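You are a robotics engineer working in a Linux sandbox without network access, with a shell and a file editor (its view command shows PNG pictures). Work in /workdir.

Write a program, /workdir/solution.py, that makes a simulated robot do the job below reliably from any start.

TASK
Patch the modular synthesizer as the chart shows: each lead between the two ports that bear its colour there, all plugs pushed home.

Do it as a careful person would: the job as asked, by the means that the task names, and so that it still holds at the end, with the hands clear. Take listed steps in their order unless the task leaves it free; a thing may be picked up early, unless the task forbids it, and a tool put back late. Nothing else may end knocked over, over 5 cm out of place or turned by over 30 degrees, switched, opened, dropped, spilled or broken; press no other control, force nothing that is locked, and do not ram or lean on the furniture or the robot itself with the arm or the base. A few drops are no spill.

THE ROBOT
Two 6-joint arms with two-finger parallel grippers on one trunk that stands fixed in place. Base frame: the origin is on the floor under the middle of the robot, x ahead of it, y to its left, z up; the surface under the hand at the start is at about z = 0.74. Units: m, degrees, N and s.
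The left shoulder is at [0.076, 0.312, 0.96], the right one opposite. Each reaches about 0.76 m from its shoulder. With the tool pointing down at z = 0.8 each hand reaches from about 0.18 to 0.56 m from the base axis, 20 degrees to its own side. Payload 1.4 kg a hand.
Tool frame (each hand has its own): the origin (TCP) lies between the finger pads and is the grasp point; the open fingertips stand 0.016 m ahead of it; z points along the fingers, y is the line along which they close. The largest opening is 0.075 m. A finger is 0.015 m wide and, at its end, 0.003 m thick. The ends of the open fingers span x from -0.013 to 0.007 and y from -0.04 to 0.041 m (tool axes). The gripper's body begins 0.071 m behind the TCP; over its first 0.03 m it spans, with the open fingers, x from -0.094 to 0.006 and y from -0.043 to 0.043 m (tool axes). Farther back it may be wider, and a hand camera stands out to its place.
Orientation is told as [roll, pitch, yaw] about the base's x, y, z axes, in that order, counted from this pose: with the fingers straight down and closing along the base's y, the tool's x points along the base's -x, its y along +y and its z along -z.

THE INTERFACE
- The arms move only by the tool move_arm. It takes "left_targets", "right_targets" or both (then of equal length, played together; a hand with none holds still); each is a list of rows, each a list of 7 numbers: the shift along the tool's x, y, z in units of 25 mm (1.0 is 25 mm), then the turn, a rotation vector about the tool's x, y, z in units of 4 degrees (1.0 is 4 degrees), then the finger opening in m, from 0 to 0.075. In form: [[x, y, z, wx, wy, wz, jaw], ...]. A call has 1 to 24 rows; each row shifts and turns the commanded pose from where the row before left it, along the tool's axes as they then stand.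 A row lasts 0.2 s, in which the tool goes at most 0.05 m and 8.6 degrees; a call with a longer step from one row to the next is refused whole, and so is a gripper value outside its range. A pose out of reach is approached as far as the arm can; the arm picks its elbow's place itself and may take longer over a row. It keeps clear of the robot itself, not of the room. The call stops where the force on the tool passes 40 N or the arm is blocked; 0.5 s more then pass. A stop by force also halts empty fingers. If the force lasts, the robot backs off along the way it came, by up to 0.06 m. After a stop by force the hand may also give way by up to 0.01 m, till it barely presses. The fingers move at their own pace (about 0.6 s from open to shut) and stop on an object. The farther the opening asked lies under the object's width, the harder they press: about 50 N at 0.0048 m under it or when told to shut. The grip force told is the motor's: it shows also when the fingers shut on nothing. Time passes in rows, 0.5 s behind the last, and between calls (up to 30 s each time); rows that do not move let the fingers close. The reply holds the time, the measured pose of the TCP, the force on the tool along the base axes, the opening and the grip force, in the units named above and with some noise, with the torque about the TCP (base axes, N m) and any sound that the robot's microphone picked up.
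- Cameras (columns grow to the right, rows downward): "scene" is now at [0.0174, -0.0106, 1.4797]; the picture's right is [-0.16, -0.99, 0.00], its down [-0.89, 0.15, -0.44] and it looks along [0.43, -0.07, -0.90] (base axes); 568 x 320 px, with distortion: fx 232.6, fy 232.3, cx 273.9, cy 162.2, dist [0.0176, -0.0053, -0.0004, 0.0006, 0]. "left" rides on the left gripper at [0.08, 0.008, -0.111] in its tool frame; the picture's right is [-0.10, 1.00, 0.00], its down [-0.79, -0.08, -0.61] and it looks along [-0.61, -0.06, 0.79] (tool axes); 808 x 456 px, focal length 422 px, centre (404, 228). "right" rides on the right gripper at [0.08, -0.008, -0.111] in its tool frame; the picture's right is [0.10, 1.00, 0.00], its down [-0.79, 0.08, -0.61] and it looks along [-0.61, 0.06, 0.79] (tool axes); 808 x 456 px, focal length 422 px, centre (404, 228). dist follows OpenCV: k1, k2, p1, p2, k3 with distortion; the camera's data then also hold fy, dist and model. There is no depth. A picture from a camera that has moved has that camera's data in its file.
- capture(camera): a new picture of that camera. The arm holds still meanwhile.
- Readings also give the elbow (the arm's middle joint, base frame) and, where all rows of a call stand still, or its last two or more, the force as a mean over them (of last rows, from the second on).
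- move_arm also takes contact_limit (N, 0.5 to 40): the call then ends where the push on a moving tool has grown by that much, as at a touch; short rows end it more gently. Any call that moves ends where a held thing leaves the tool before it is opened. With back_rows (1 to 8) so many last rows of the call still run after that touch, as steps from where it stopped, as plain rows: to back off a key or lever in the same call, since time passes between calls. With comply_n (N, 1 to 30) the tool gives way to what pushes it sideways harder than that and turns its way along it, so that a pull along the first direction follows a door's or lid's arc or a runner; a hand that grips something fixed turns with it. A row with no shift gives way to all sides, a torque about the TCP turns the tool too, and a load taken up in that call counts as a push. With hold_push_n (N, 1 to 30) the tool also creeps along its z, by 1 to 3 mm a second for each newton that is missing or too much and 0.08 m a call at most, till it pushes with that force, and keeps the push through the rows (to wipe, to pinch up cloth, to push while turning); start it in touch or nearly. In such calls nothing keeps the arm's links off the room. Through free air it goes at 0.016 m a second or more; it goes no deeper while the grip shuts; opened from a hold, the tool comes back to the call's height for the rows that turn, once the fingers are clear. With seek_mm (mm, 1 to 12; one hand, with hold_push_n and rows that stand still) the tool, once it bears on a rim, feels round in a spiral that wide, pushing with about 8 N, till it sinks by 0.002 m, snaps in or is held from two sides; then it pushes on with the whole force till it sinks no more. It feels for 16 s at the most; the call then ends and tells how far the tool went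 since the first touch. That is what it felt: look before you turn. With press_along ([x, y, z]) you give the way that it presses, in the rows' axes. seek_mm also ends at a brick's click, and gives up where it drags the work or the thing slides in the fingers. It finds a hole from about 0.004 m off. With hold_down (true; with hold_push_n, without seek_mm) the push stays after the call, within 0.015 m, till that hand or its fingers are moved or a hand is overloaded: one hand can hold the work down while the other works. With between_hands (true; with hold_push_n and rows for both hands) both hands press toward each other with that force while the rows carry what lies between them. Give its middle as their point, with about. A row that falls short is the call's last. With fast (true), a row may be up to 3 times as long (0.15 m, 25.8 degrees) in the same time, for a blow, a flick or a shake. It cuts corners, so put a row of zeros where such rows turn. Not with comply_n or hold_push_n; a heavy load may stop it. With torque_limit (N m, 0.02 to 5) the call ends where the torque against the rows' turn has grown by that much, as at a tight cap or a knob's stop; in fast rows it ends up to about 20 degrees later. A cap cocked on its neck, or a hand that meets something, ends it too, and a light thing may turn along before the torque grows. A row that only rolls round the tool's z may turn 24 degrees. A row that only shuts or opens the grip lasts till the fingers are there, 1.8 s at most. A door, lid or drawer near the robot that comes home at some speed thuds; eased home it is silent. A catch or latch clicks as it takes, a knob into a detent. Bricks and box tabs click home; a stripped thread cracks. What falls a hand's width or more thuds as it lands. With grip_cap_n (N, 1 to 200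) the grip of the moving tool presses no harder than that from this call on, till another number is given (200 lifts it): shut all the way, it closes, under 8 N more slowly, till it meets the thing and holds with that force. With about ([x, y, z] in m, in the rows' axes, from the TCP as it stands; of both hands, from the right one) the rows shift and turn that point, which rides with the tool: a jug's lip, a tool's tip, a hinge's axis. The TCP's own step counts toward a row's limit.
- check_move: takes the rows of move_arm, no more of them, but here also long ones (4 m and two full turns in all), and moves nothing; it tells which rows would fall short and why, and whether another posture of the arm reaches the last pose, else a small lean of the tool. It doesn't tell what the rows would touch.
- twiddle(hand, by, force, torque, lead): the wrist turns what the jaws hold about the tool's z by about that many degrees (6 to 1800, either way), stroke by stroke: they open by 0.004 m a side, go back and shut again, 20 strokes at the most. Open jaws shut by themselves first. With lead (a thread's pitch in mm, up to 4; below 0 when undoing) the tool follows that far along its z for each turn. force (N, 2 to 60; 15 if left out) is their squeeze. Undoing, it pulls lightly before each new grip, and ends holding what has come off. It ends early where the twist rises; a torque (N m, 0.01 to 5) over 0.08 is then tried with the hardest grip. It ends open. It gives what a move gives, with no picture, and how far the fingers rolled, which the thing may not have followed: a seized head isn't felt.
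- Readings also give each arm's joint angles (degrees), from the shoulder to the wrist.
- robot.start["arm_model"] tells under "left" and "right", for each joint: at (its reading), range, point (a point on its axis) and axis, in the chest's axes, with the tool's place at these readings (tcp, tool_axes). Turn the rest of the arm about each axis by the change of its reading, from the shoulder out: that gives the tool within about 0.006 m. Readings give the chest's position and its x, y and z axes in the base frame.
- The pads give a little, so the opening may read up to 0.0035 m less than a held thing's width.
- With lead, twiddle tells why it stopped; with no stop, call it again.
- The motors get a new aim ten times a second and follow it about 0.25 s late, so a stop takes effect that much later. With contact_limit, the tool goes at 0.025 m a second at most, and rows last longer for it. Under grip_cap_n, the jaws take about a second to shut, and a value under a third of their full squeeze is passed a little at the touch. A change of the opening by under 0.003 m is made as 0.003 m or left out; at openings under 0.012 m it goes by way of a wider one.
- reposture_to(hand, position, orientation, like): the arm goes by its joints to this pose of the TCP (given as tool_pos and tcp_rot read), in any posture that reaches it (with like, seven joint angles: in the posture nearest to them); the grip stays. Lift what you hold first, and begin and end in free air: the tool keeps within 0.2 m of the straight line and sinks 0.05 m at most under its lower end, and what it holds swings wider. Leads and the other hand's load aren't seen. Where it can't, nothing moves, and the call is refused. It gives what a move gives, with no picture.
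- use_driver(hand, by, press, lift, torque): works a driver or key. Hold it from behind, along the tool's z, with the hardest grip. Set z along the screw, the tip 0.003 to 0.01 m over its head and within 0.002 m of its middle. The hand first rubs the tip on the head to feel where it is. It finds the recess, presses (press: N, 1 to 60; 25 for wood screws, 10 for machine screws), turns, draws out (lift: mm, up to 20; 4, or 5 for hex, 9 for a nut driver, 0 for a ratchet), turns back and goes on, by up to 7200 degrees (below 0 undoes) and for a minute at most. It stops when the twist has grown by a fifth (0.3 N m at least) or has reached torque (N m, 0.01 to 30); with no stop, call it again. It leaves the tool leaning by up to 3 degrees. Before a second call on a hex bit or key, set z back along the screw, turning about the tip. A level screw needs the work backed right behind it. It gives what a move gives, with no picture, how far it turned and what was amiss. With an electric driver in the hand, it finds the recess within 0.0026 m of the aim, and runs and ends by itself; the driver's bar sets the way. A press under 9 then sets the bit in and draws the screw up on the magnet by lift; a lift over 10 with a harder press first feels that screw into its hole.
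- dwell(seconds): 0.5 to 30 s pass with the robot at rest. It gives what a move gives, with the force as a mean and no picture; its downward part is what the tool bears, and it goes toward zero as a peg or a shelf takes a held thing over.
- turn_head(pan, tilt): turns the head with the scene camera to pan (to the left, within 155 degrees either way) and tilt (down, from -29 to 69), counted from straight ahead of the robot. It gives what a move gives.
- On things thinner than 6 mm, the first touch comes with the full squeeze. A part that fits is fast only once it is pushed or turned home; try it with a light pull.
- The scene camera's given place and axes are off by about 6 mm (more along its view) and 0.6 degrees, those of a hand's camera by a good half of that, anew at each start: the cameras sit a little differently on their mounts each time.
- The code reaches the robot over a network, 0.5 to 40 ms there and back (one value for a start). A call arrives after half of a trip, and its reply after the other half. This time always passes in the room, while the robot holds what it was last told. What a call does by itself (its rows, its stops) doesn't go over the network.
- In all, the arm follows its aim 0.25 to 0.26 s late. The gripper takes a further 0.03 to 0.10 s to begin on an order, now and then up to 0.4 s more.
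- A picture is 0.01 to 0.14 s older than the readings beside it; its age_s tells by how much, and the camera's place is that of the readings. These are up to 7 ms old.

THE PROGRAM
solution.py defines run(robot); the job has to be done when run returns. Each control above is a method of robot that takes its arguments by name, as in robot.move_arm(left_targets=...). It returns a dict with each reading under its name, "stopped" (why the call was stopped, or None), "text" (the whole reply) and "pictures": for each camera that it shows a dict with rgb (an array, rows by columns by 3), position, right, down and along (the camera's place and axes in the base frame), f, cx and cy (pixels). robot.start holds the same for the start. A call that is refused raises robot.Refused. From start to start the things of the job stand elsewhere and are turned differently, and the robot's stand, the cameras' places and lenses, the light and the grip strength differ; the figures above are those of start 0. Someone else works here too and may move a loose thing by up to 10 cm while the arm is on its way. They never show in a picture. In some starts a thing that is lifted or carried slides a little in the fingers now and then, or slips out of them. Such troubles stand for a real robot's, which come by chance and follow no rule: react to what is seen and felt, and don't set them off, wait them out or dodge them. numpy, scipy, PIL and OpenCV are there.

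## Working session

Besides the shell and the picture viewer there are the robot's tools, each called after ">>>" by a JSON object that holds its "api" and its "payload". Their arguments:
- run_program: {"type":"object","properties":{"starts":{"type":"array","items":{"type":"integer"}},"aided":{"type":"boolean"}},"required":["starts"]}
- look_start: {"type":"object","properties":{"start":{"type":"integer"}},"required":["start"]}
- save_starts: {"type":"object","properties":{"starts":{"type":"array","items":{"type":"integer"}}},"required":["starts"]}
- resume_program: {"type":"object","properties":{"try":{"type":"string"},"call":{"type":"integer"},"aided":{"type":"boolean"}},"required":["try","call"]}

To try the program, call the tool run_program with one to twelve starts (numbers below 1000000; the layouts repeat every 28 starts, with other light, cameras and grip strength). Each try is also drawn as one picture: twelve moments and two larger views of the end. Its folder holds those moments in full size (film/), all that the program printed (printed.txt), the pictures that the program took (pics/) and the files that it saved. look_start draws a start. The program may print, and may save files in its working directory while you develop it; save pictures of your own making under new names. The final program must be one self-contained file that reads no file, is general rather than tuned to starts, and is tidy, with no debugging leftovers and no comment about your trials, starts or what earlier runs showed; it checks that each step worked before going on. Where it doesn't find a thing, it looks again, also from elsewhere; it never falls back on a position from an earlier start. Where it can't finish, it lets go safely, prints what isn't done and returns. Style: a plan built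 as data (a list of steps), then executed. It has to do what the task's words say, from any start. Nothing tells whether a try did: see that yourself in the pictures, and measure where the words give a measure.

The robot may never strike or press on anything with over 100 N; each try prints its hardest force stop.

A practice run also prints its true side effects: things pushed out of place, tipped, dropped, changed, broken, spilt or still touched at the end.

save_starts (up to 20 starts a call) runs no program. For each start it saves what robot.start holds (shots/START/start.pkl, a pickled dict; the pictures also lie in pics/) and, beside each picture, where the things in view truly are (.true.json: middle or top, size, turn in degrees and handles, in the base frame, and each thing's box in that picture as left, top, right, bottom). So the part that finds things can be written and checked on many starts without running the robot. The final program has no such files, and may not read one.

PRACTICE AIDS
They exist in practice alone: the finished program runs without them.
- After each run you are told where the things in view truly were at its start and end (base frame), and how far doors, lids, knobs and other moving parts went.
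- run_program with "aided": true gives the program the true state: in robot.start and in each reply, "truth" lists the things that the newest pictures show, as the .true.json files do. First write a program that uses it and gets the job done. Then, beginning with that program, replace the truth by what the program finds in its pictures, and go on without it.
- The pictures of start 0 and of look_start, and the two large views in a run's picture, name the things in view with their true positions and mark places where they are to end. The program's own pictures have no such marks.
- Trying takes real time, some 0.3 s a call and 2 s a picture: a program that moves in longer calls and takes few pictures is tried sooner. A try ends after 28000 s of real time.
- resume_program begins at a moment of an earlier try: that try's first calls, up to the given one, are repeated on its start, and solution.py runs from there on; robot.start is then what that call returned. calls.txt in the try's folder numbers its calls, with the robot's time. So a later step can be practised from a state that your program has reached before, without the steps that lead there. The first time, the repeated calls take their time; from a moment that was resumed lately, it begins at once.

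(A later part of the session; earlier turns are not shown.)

```bash
cd /workdir && wc -l src/*.py dev.py && cat src/g_job.py
```

```text
  140 src/a_geom.py
  125 src/b_panel.py
  170 src/c_arm.py
  337 src/d_plug.py
   89 src/e_chart.py
  312 src/f_rig.py
  612 src/g_job.py
   84 dev.py
 1869 total


# ---------------------------------------------------------------- the job

PICK_SLANT, TAKE_SLANT, SEAT_SLANT = 57.0, 63.0, 21.0
SEATABLE, TURNABLE = (2.0, 33.0), (2.0, 74.0)       # slants from which a plug is pushed home, or turned at the wall
HEADINGS = (35, 50, 65, 80, 20)     # of a hand over a port, turned inward from straight ahead; the handiest first
# Pushes on a plug till it snaps in: the force (N), and the tilts (degrees) toward the camera and sideways.
PUSHES = ((24, 0, 0), (30, 0, 0), (30, -4, 0), (30, 4, 0), (30, 0, 3), (30, 0, -3), (30, -7, 0), (24, 0, 0))


class Job:
    def __init__(self, robot):
        self.rig = Rig(robot)
        self.hands = self.rig.hands
        self.leads = {}         # colour: its two ports, from the chart
        self.seated = {}        # port: colour
        self.inspected = {}     # the same, at the last check
        self.nearest = {}       # colour: the hand that last saw that lead lying loose
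        self.setbacks = 0       # in the step in work; each one changes the way in which it is tried again

    @property
    def panel(self):
        return self.rig.calibration.panel()

    @property
    def holders(self):
        return [hand for hand in self.hands if hand.held is not None]

    def rest_pose(self, hand):
        return frame(tool_axes(0, -10, 0), (0.27, 0.40 * hand.side, 1.0))

    def rest(self, *hands):
        self.rig.travel({hand: self.rest_pose(hand) for hand in hands or self.hands})

    # ------------------------------------------------------------ getting to know the scene

    def survey(self):
        """Finds the panel and the chart roughly, with the head's camera."""
        rig = self.rig
        for hand in self.hands:
            hand.jaw = OPEN
        rig.move({hand: [frame(tool_axes(0, 0, 0), (0.25, 0.45 * hand.side, 1.02))] for hand in self.hands})
        if self.setbacks:
            rig.call('turn_head', pan=(0, 20, -20)[self.setbacks % 3], tilt=60)
        scene = rig.picture('scene')
        (panel_score, panel), (chart_score, chart) = find_panel_roughly(scene), find_chart(scene)
        LOG('survey', round(panel_score, 2), round(chart_score, 2))
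        if panel_score < 0.4 or chart_score < 0.3:
            raise Trouble('the synthesizer or its chart is not to be seen')
        rig.calibration.place_panel(panel)
        rig.chart = stood_on_table(chart, scene.pose[:3, 3])

    def calibrate(self, hand):
        """Learns from the panel how a hand and its camera truly stand."""
        rig, views, sightings = self.rig, [], 0
        if self.setbacks:
            self.survey()
        for y, distance, bearing, dip in ((0, .28, 0, 56), (-.05, .22, -35, 55), (.06, .2, -80, 62),
                                          (0, .24, -10, 42), (.05, .22, 20, 60)):
            hand.go(hand.aimed_at(apply(self.panel, (0.03, y * hand.side, 0)), distance, bearing * hand.side, dip))
            views.append(hand.look())
            seen = rig.sight_panel(hand, views[-1], None if sightings else find_panel_roughly(views[-1])[1]) is not None
            if seen and not sightings:
                hand.cast = colour_cast(views[-1], self.panel)
            sightings += seen
        LOG('cast', hand.cast, sightings)
        if sightings < 4:
            raise Trouble('the panel is not seen clearly enough')
        tips = find_finger_tips(views, hand.link.camera, hand.width) or []
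        rig.calibration.tips[hand.name] = [(corner, (uv - views[0].c) / views[0].f) for corner, uv in tips]
        rig.calibration.fit()
        hand.calibrated = True
        self.rest(hand)

    def read_chart(self):
        rig, hand = self.rig, self.hands[1 - self.setbacks % 2]
        if self.setbacks > 1:
            scene = rig.picture('scene')
            rig.chart = stood_on_table(find_chart(scene)[1], scene.pose[:3, 3])
        aim, distance = apply(rig.chart, (0.045, 0, 0)), (0.40, 0.44, 0.46, 0.38)[self.setbacks % 4]
        hand.jaw = 0.0
        rig.travel(rig.choose({hand: hand.aimed_at(aim, distance, -12 * hand.side, dip)} for dip in (24, 18, 12)))
        view = hand.look()
        self.rest(hand)
        score, chart = find_chart(view)
        KEEP(rig, view, 'chart')
        leads = read_dots(view, chart) if score > 0.5 else None
        LOG('chart', round(score, 2), leads)
        if not leads:
            raise Trouble('the chart cannot be read')
        self.leads, rig.chart = leads, stood_on_table(chart, view.pose[:3, 3])

    # ------------------------------------------------------------ fetching a lead

    def level(self, point):
        """The height of a plug's axis if it lies at this place."""
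        over_case = box_distance(CASE[:, :2], apply(inverse(self.panel), point)[:2]) < 0
        return PANEL_Z + RADIUS if over_case else TABLE_Z + 0.012

    def loose_plugs(self, view, colour, least=0.5):
        """The plugs of a colour that a picture shows lying about."""
        found = [(score, plug) for score, plug in spot_plugs(view, colour, self.level)
                 if score > 0.4 and not behind_chart(self.rig.chart, view.pose[:3, 3], middle(plug))]
        for score, plug in found: LOG('   plug', colour, round(score, 2), np.round(middle(plug), 4), np.round(plug[1], 2), TRUE(self.rig, colour, plug))
        return [plug for score, plug in found if score > max(least, 0.85 * found[0][0])]

    def vantages(self, colour):
        """Where to look for a lead: at the trays first, then over the whole table."""
        hands = sorted(self.hands, key=lambda hand: hand is not self.nearest.get(colour))
        spots = [(hand, 0.34, 0.315, 90, 88) for hand in hands]
        spots += [(hand, x, y, 0, 78) for y in (0.12, 0.36) for hand in hands for x in (0.40, 0.31, 0.49, 0.23)]
        for hand, x, y, bearing, dip in spots:
            aim = np.array([x, self.panel[1, 3] + y * hand.side, TABLE_Z + 0.02])
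            yield hand, [hand.aimed_at(aim, 0.33, bearing * hand.side, dip - less) for less in (0, 12, 24)]

    def grasps(self, plugs):
        """Ways {hand: pose} to pick up one of these plugs, the handiest first, each with its plug and hold."""
        for slant in (PICK_SLANT, 72, -PICK_SLANT, 90, -90):
            for plug in sorted(plugs, key=lambda p: abs(p[0][0] - 0.35)):
                for hand in sorted(self.hands, key=lambda h: -h.side * plug[0][1]):
                    yield {hand: picking(plug, hold_at(slant))}, plug, hold_at(slant)

    def search(self, colour):
        """Looks for a loose plug that a hand can pick up: (hand, plug, hold)."""
        for hand, poses in self.vantages(colour):
            try:
                hand.jaw = 0.0
                self.rig.travel(self.rig.choose({hand: pose, hand.other: self.rest_pose(hand.other)} for pose in poses))
                view = hand.look()
                for other in set(self.leads) - set(self.seated.values()) - set(self.nearest) - {colour}:
                    if len(self.loose_plugs(view, other)) == 2:
                        self.nearest[other] = hand
                plugs = self.loose_plugs(view, colour)
                KEEP(self.rig, view, 'loose_' + colour, *plugs)
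                ways = list(self.grasps(plugs))
                best = self.rig.choose(({h: lifted(pose, 0.012) for h, pose in way[0].items()} for way in ways), alone=True, index=True)
            except Trouble as trouble:
                LOG('   search:', trouble)
                continue
            return (*ways[best][0], *ways[best][1:])
        raise Trouble(f'the {colour} lead is not to be found')

    def pick_up(self, colour):
        rig = self.rig
        hand, plug, hold = self.search(colour)
        self.nearest[colour], hand.jaw = hand, 0.028
        for height in (0.07, 0.018, 0.018):
            rig.travel({hand: lifted(picking(plug, hold), height), hand.other: self.rest_pose(hand.other)})
            view = hand.look()
            mask_fingers(view, [(hand.pose, hand.width)], middle(plug))
            plugs = self.loose_plugs(view, colour, 0.45)
            KEEP(rig, view, 'loose_' + colour, *plugs)
            if not plugs:
                raise Trouble(f'the {colour} plug is no longer there')
            before, plug = plug, min(plugs, key=lambda p: np.linalg.norm(middle(p) - middle(plug)))
            if height < 0.05 and np.linalg.norm((middle(plug) - middle(before))[:2]) < 0.008:
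                break
        grasp = picking(plug, hold)
        hand.go(lifted(grasp, 0.010))
        hand.settle(lifted(grasp, 0.010), 2)
        hand.shift(-UP * 0.024, 0.002, contact_limit=6)
        self.close_on(hand, hold)
        hand.go(*(lifted(grasp, height) for height in (0.03, 0.10, 0.18) if hand.angles(lifted(grasp, height)) is not None))

    def close_on(self, hand, hold):
        hand.grip(0.0, grip_cap_n=200)
        if not 0.0075 < hand.width < 0.0125:
            hand.grip(0.028)
            raise Trouble('the fingers did not close on the plug')
        hand.held = hold

    # ------------------------------------------------------------ getting a plug into each hand

    def hang_pose(self, holder):
        roll = np.radians(-90 if slant_of(holder.held) > -20 else 90) * holder.side
        return frame(tool_axes(0, -60, -30 * holder.side) @ turn(UP * roll), (0.35, 0.15 * holder.side, 1.22))

    def passing(self, holder):
        """Poses in which the hands pass each other between hanging a lead and holding it side by side."""
        side = holder.side
        return {holder: frame(tool_axes(-45 * side, -15, 30 * side), (0.39, 0.30 * side, 1.11)),
                holder.other: frame(tool_axes(0, -50, 50 * side), (0.34, 0.14 * side, 0.95))}

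    def take_free_end(self, colour, holder):
        """Lets the lead hang from one hand and takes its other plug with the other."""
        taker, side = holder.other, holder.side
        high = self.hang_pose(holder)
        if gap(holder.pose, high)[0] > 0.02:
            self.rest(taker)
            here = holder.pose[:3, 3]
            holder.go(frame(high[:3, :3], (*(here[:2] * 0.8 + high[:2, 3] * 0.2), max(here[2], 1.13))), high, step=0.025, ease=True)
        around = holder.pose[:3, 3] - high[:3, :3] @ holder.held[1] * 0.055 + (0.018, 0.012 * side, -0.315)
        heading = compass((60, 45, 75)[self.setbacks % 3] * side)
        try:
            self.catch(colour, taker, (around, -UP), heading)
        except Trouble:
            taker.resync()
            taker.shift(-heading * np.clip((taker.pose[:3, 3] - around) @ heading + 0.1, 0, 0.1), 0.02)
            raise
        CHECKPOINT(self, 'taken')

    def catch(self, colour, hand, plug, heading):
        """Closes in along a heading on a plug that hangs about where it is expected, and grips it."""
        hold = hold_at(TAKE_SLANT, 0.0165, DEEP_PAD)

        def sight(*searches):
            view = hand.look()
            for spread, lean in searches:
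                mask_fingers(view, [(hand.pose, hand.width)], middle(plug))
                score, found = find_hanging(view, colour, plug, spread, lean)
                LOG('   hanging', round(score, 2), np.round((found[0] - plug[0]) * 1000, 1), np.round(found[1], 2), np.round((middle(carried(inverse(hand.pose), found)) - middle(hold)) * 1000, 1), TRUE(self.rig, colour, found))
                if score > 0.52:
                    break
            KEEP(self.rig, view, 'hang_' + colour, found)
            if score < 0.4:
                raise Trouble('the hanging plug is not to be seen')
            return found

        def grasp(short=0.0):
            """The hand stays upright, so that the cord passes between the fingers; the pads right a plug that leans."""
            return gripping((middle(plug) - UP * BARREL / 2 - short * heading, -UP), hold, heading)

        hand.jaw = OPEN
        self.rig.travel({hand: lifted(grasp(0.09), 0.02)})
        plug = sight((0.025, 0.15), (0.04, 0.4))
        hand.jaw = jaw = min(0.04 + 0.05 * np.linalg.norm(plug[1][:2]), OPEN)
        hand.go(grasp(0.045), step=0.015)
        first = plug = sight((0.01, 0.15), (0.02, 0.3))
        hand.go(grasp(0.003), step=0.015)
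        for _ in range(8):
            before, plug = plug, sight((0.008, 0.15))
            if np.linalg.norm(middle(plug) - middle(first)) > 0.035:
                break
            if gap(grasp(), hand.pose)[0] > 0.007:
                hand.go(grasp(), step=0.015)
            elif np.linalg.norm(middle(plug) - middle(before)) < 0.007:
                hand.settle(grasp())
                self.close_on(hand, hold)
                view = hand.look()
                mask_fingers(view, [(hand.pose, hand.width)], middle(plug))
                score, hand.held = fit_hold([view], colour, hand.pose, hold, (0.005, 0.005, 8))
                LOG('   caught', round(score, 2), round(slant_of(hand.held), 1), np.round(np.array(grip_of(hand.held)) * 1000, 1))
                KEEP(self.rig, view, 'caught_' + colour, carried(hand.pose, hand.held))
                if firmly_held(hand.held, TURNABLE, -0.003):
                    return
                hand.held = None
                hand.grip(jaw)
        raise Trouble('the hanging plug does not keep still')

    def hand_back(self, hand):
        """Lets go of a badly held plug so that it hangs from the other hand."""
        holder, side = hand.other, hand.other.side
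        high = self.hang_pose(holder)
        low = frame(tool_axes(0, -55, 60 * side), high[:3, 3] + (0, 0.045 * side, -0.26))
        passing, facing = self.passing(holder), self.facing(0.19)
        self.rig.move({h: [facing[h], passing[h], last] for h, last in ((holder, high), (hand, low))})
        hand.held = None
        hand.grip(0.04)
        hand.go(frame(p=-0.08 * compass(60 * side)) @ low)

    # ------------------------------------------------------------ turning plugs in the fingers

    def facing(self, height=0.12):
        """Poses over the panel from which each hand sees the ports and the other's plug."""
        centre = apply(self.panel, (-0.005, 0, height)) * (1, 0.6, 1)
        return {hand: frame(tool_axes(0, -12, -28 * hand.side), centre + (0, 0.093 * hand.side, 0)) for hand in self.hands}

    def measure(self, colour, hands, spread, tag):
        """Looks with both cameras and learns how these hands hold their plugs, which may have changed by spread
        (m, degrees). Gives the views, the panel as each hand has to take it, and the hands whose plugs were not seen."""
        views = {hand: hand.look() for hand in self.hands}
        panels = self.rig.sight_with_both(views)
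        tools = {hand: view.pose @ inverse(hand.link.camera_in_tool()) for hand, view in views.items()}
        unseen = []
        for hand in hands:
            for view in views.values():
                mask_fingers(view, [(tools[h], h.width) for h in self.hands], middle(carried(tools[hand], hand.held)))
< truncated lines 289-326 >
...1))
            if max(short.values()) < 0.0015:
                break
            rig.play({hand: [frame(p=-outward * np.clip(by, 0, 0.005)) @ hand.commanded] for hand, by in short.items()})
        rig.squeeze(turning, 200)
        for hand in turning:
            hand.held = swivelled(hand.held, SEAT_SLANT)
        facing = self.facing()
        rig.move({h: [pose(h, 0, -0.01), pose(h, 0, -0.01, 0.12), facing[h]] for h in self.hands})

    def ready_both(self, colour):
        """Gets both held plugs fit for the ports. Tells whether they are; if not, a badly held one now hangs free."""
        upper = max(self.hands, key=lambda hand: hand.pose[2, 3])
        if upper.pose[2, 3] > 1.12:
            self.rig.move({hand: [self.passing(upper)[hand], self.facing(0.19)[hand]] for hand in self.hands})
        self.rig.move({hand: [lifted(hand.pose, max(0.0, pose[2, 3] - hand.pose[2, 3])), pose]
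                       for hand, pose in self.facing().items()})
        for attempt in range(3):
            _, panels, unseen = self.measure(colour, self.hands, (0.003, 0.003, 9), 'before' if attempt == 0 else 'after')
            for hand in self.hands:
                if hand in unseen or not firmly_held(hand.held, TURNABLE):
                    self.hand_back(hand)
                    return False
            turning = [hand for hand in self.hands if not firmly_held(hand.held, SEATABLE)]
            if not turning:
                return True
            self.swivel(turning, panels)
        raise Trouble('a plug does not turn in the fingers')

    # ------------------------------------------------------------ plugging in

    def station(self, hand, hold, port, headings=HEADINGS):
        """Poses for a hand over a port, with room to rock a plug in, and for the other hand to watch from the side.
        That one stands farther back if it can, so that the slack cord comes down behind the ports."""
        side, spot = hand.side, apply(self.panel, PORTS[port])
        options = [{hand: gripping((spot + UP * 0.024, -UP), hold, compass(-heading * side)),
                    hand.other: frame(tool_axes(0, -18, bearing * side), spot + (ahead, -0.17 * side, 0.09))}
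                   for heading in headings
                   for ahead, bearing in ((0.04 if heading < 45 else 0.075, 55), (0.03, 60), (0, 45), (-0.03, 40))]
        rocked = frame(turn(np.radians([0, -8, 0])), (0, 0, 0.018))
        return options[self.rig.choose(({**o, hand: o[hand] @ rocked} for o in options), room=0.018, index=True)]

    def hover(self, colour, hand, port, headings):
        """Brings a held plug over its port. Gives the hand's view there, the port's place and the hand's heading."""
        for _ in range(3):
            station = self.station(hand, hand.held, port, headings)
            rise = np.clip(2 * np.linalg.norm((station[hand] - hand.pose)[:2, 3]), 0.02, 0.08)
            self.rig.move({h: [lifted(pose, rise if h is hand else 0.03), pose] for h, pose in station.items()})
            CHECKPOINT(self, 'over')
            views, panels, _ = self.measure(colour, [hand], (0.002, 0.0012, 4), 'seat')
            if not firmly_held(hand.held, (-5, 40), 0.0025):
                raise Trouble('the plug has slid in the fingers')
            spot = apply(panels[hand], PORTS[port])
            error = tip_of(carried(hand.pose, hand.held)) - spot
            LOG('   tip - port', np.round(error * 1000, 1), np.round(carried(hand.pose, hand.held)[1], 2))
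            if np.linalg.norm(error[:2]) < 0.012:
                return views[hand], spot, -station[hand][:3, 0]
        raise Trouble('the plug does not come over its port')

    def seat(self, colour, hand, port):
        for attempt in range(3):
            view, spot, heading = self.hover(colour, hand, port, np.roll(HEADINGS, -attempt))
            aside = cord_across(view, set(self.seated.values()) - {'white'}, apply(self.panel, PORTS[port]))
            if aside is not None:
                self.brush(hand, spot, aside)
            self.lower_pin(hand, spot, heading)
            if self.push_home(hand, spot):
                self.seated[port] = colour
                return self.let_go(hand)
            hand.shift(UP * 0.035, 0.005)
            hand.resync()
        raise Trouble('the plug does not go home')

    def brush(self, hand, spot, way):
        """Brushes a cord off a port with the held plug's pin."""
        for along, height in ((-0.007, 0.008), (-0.007, 0.0015), (0.003, 0.0015), (0.013, 0.0012), (0.009, 0.008)):
            miss = spot + along * way + height * UP - tip_of(carried(hand.pose, hand.held))
            hand.settle(frame(p=miss) @ hand.pose, 2)

    def lower_pin(self, hand, spot, heading):
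        """Lowers the pin till it touches; where that is beside the port's mouth, it aims anew."""
        aim = spot - 0.0005 * heading * (1, 1, 0)
        for retry in range(3):
            if retry:
                hand.shift(UP * 0.008)
            for height in (0.007, 0.0025):
                hand.settle(gripping((aim + UP * (PIN + height), -UP), hand.held, heading))
            hand.shift(-UP * (PIN + 0.0045), 0.002, contact_limit=8)
            miss = tip_of(carried(hand.pose, hand.held)) - spot
            LOG('   nose', round((miss[2] + PIN) * 1000, 1), np.round(miss * 1000, 1))
            if miss[2] < -0.002 or np.linalg.norm(miss[:2]) < 0.0012:
                return
            aim = aim - 0.6 * np.clip(miss, -0.003, 0.003) * (1, 1, 0)

    def push_home(self, hand, spot):
        """Feels the pin into the port and pushes, rocking the plug if it binds. Tells whether it snapped in."""
        def depth():
            return spot[2] - tip_of(carried(hand.pose, hand.held))[2]

        def push(rows, force, **options):
            down = [float(v) for v in -UP @ hand.pose[:3, :3]]
            hand.send(rows, hold_push_n=force, press_along=down, **options)
            hand.resync()
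            self.rig.check_holds()
            LOG('   nose', round((PIN - depth()) * 1000, 1), heard(self.rig.reply, 'snap'))
            return heard(self.rig.reply, 'snap')

        if depth() < 0.0025:
            if push([[0.0] * 7] * 4, PUSHES[0][0], seek_mm=6):
                return True
            if depth() < 0.006:
                return False
        for before, now in zip(PUSHES[:1] + PUSHES, PUSHES):
            _, pitch, lean = np.subtract(now, before) / 4 / 6
            rows = [[0.0] * 7] * 2 + [[0, 0, 0, float(lean), float(pitch), 0, 0]] * 6
            if push(rows, now[0], about=[float(v) for v in hand.held[0]]):
                return True
        return False

    def let_go(self, hand):
        """Takes the push off a seated plug, opens and draws back."""
        for _ in range(3):
            push = self.rig.reply[hand.name + '_ft_force'][2]
            if push > 10:
                hand.shift(UP * min((push - 3) / 3500, 0.006))
        hand.held = None
        hand.grip(0.02)
        hand.go(hand.pose @ frame(p=(0.004, 0, -0.03)), lifted(hand.pose @ frame(p=(0.03, 0, -0.06)), 0.02))

    def regrip(self, hand, port, height=0.0):
        """Grips the plug that stands in a port, so far from home. Gives the port's place."""
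        rig, hold = self.rig, hold_at(SEAT_SLANT, 0.016)
        station = self.station(hand, hold, port)
        heading, hand.jaw = -station[hand][:3, 0], 0.022
        station[hand] = lifted(station[hand] @ frame(p=(0.03, 0, -0.03)), 0.01)
        rig.move({h: [lifted(pose, 0.04), pose] for h, pose in station.items()})
        spot = apply(rig.sight_with_both({h: h.look() for h in self.hands})[hand], PORTS[port])
        grasp = gripping((spot + UP * height, -UP), hold, heading)
        hand.go(grasp @ frame(p=(0.015, 0, -0.015)), grasp, step=0.01)
        hand.settle(grasp, 2)
        self.close_on(hand, hold)
        return spot

    def unplug(self, hand, port):
        """Draws a lead's one seated plug out again."""
        self.regrip(hand, port)
        del self.seated[port]
        pops = self.rig.pops
        hand.shift(UP * 0.03, 0.003)
        self.rig.pops = pops
        hand.resync()
        hand.go(lifted(hand.pose, 0.06))

    # ------------------------------------------------------------ one lead, whatever has happened to it

    def patch(self, colour):
        ports = self.leads.get(colour, ())
        for _ in range(12):
            done = [port for port in ports if port in self.seated]
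            if len(done) == len(ports):
                return
            if done and list(self.seated)[-1] != done[0]:
                raise Trouble('one plug is out, and the cord lies under others')
            if done:
                self.unplug(self.holders[0].other if self.holders else self.hands[ports.index(done[0])], done[0])
            elif not self.holders:
                self.pick_up(colour)
                CHECKPOINT(self, 'picked')
            elif len(self.holders) == 1:
                self.take_free_end(colour, self.holders[0])
            elif self.ready_both(colour):
                CHECKPOINT(self, 'turned')
                for hand, port in zip(self.hands, ports):
                    self.seat(colour, hand, port)
                    CHECKPOINT(self, 'seated')
        raise Trouble('the plugs cannot be got into a good hold')

    # ------------------------------------------------------------ checking the work

    def doubtful_plugs(self):
        """Looks at the plugs that went in. Gives {port: (score, height)} of those that are not seen to be home."""
        rig, doubtful = self.rig, dict.fromkeys(self.seated, (0.0, 0.0))
        for y, bearing, dip in ((0.06, -10, 50), (0.06, -70, 58), (0.06, 25, 56)):
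            for hand in self.hands:
                if not any(PORTS[port][1] * hand.side > 0 for port in doubtful):
                    continue
                aim, hand.jaw = apply(self.panel, (0.035, y * hand.side, 0.01)), 0.0
                rig.travel(rig.choose({hand: hand.aimed_at(aim, 0.25, bearing * hand.side, dip + more),
                                       hand.other: self.rest_pose(hand.other)} for more in (0, 6, -6, 12)))
                view = hand.look()
                rig.sight_with_both({hand: view})
                KEEP(rig, view, 'end')
                for port in list(doubtful):
                    spot = apply(self.panel, PORTS[port])
                    mask_fingers(view, [(hand.pose, hand.width)], spot)
                    score, height = find_standing(view, self.seated[port], spot)
                    LOG('   standing', port, self.seated[port], round(score, 2), round(height * 1000, 1))
                    doubtful[port] = best_of([doubtful[port], (score, height)])
                    if score > 0.36 and height < 0.0035:
                        del doubtful[port]
        self.rest()
        return doubtful

    def inspect(self):
        """Strikes off a plug that is out and pushes on one that stands proud. One that is only hidden, behind
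        others, counts as home by its snap."""
        if self.seated == self.inspected and not (self.rig.pops or self.setbacks):
            return
        doubtful = self.doubtful_plugs()
        LOG('faults', doubtful, self.rig.pops)
        proud = [port for port, (score, _) in doubtful.items() if score > 0.36]
        for rank, port in enumerate(sorted(set(doubtful) - set(proud), key=doubtful.get)):
            if doubtful[port][0] < 0.15 or rank < self.rig.pops:
                del self.seated[port]
        self.inspected, self.rig.pops = dict(self.seated), 0
        for port in proud:
            hand = self.hands[self.leads[self.seated[port]].index(port)]
            self.push_home(hand, self.regrip(hand, port, doubtful[port][1]))
            self.let_go(hand)
        if proud:
            raise Trouble(f'a {self.seated[proud[0]]} plug stands proud')

    # ------------------------------------------------------------ after trouble

    def back_off(self):
        """Grips firmly what is held, frees the empty fingers and rises clear."""
        for hand in self.hands:
            hand.resync()
            hand.grip(0.0 if hand.held is not None else max(hand.jaw, 0.022), grip_cap_n=200)
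        self.rig.move({h: [h.in_reach(lifted(h.pose, np.clip(0.92 - h.pose[2, 3], 0, 0.12)))] for h in self.hands}, step=0.02)

    def put_down(self):
        """Lays what is held on the table beside the case; on the panel if the lead's other end is in."""
        if len(self.holders) == 2:
            self.hand_back(self.hands[1])
        for hand in self.holders:
            if len(self.seated) % 2:
                hand.go(self.facing(0.06)[hand], step=0.02)
            else:
                low = frame(tool_axes(0, -30, -80 * hand.side), (0.34, self.panel[1, 3] + 0.24 * hand.side, 0.785))
                self.rig.travel({hand: frame(p=(0, 0.12 * hand.side, 0.22)) @ low, hand.other: self.rest_pose(hand.other)})
                hand.go(low, step=0.02)
            hand.held = None
            hand.grip(0.03)
            hand.go(lifted(hand.pose, 0.08))


# ---------------------------------------------------------------- the plan

Step = namedtuple('Step', 'name action arguments tries vital')


def make_plan(job):
    """The steps in their order. The second round of patching has work only where the first has left some."""
    preparation = [Step('find the synthesizer', job.survey, (), 4, True),
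                   *(Step(f'gauge the {hand.name} arm', job.calibrate, (hand,), 3, True) for hand in job.hands[::-1]),
                   Step('read the chart', job.read_chart, (), 6, True)]
    patching = [*(Step(f'patch the {colour} lead', job.patch, (colour,), 7, False) for colour in LEAD_HUES),
                Step('check that the plugs are home', job.inspect, (), 3, False)]
    return preparation + patching + patching


def attempt(action, *arguments):
    """Carries out an action. Gives the trouble that ended it, or None."""
    try:
        action(*arguments)
    except Trouble as trouble:
        LOG('TROUBLE', trouble)
        return trouble
    return None


def execute(job, step):
    """Tries a step till it has worked. Tells whether it has."""
    LOG('=======', step.arguments[0] if step.action == job.patch else step.name)
    for job.setbacks in range(step.tries):
        trouble = attempt(step.action, *step.arguments)
        if trouble is None:
            CHECKPOINT(job, 'done')
            return True
        DEV_TROUBLE(job)
        attempt(job.back_off)
    print(f'Could not {step.name}: {trouble}.')
    return False


def run(robot):
    job = Job(Counted(robot))
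    for step in make_plan(job):
        if not execute(job, step):
            attempt(job.put_down)
            if step.vital or job.holders:
                break
    attempt(job.rest)
    left = [colour for colour, ports in job.leads.items() if not set(ports) <= set(job.seated)]
    if left or not job.leads:
        print('Not patched:', ', '.join(left) or 'any lead')
```

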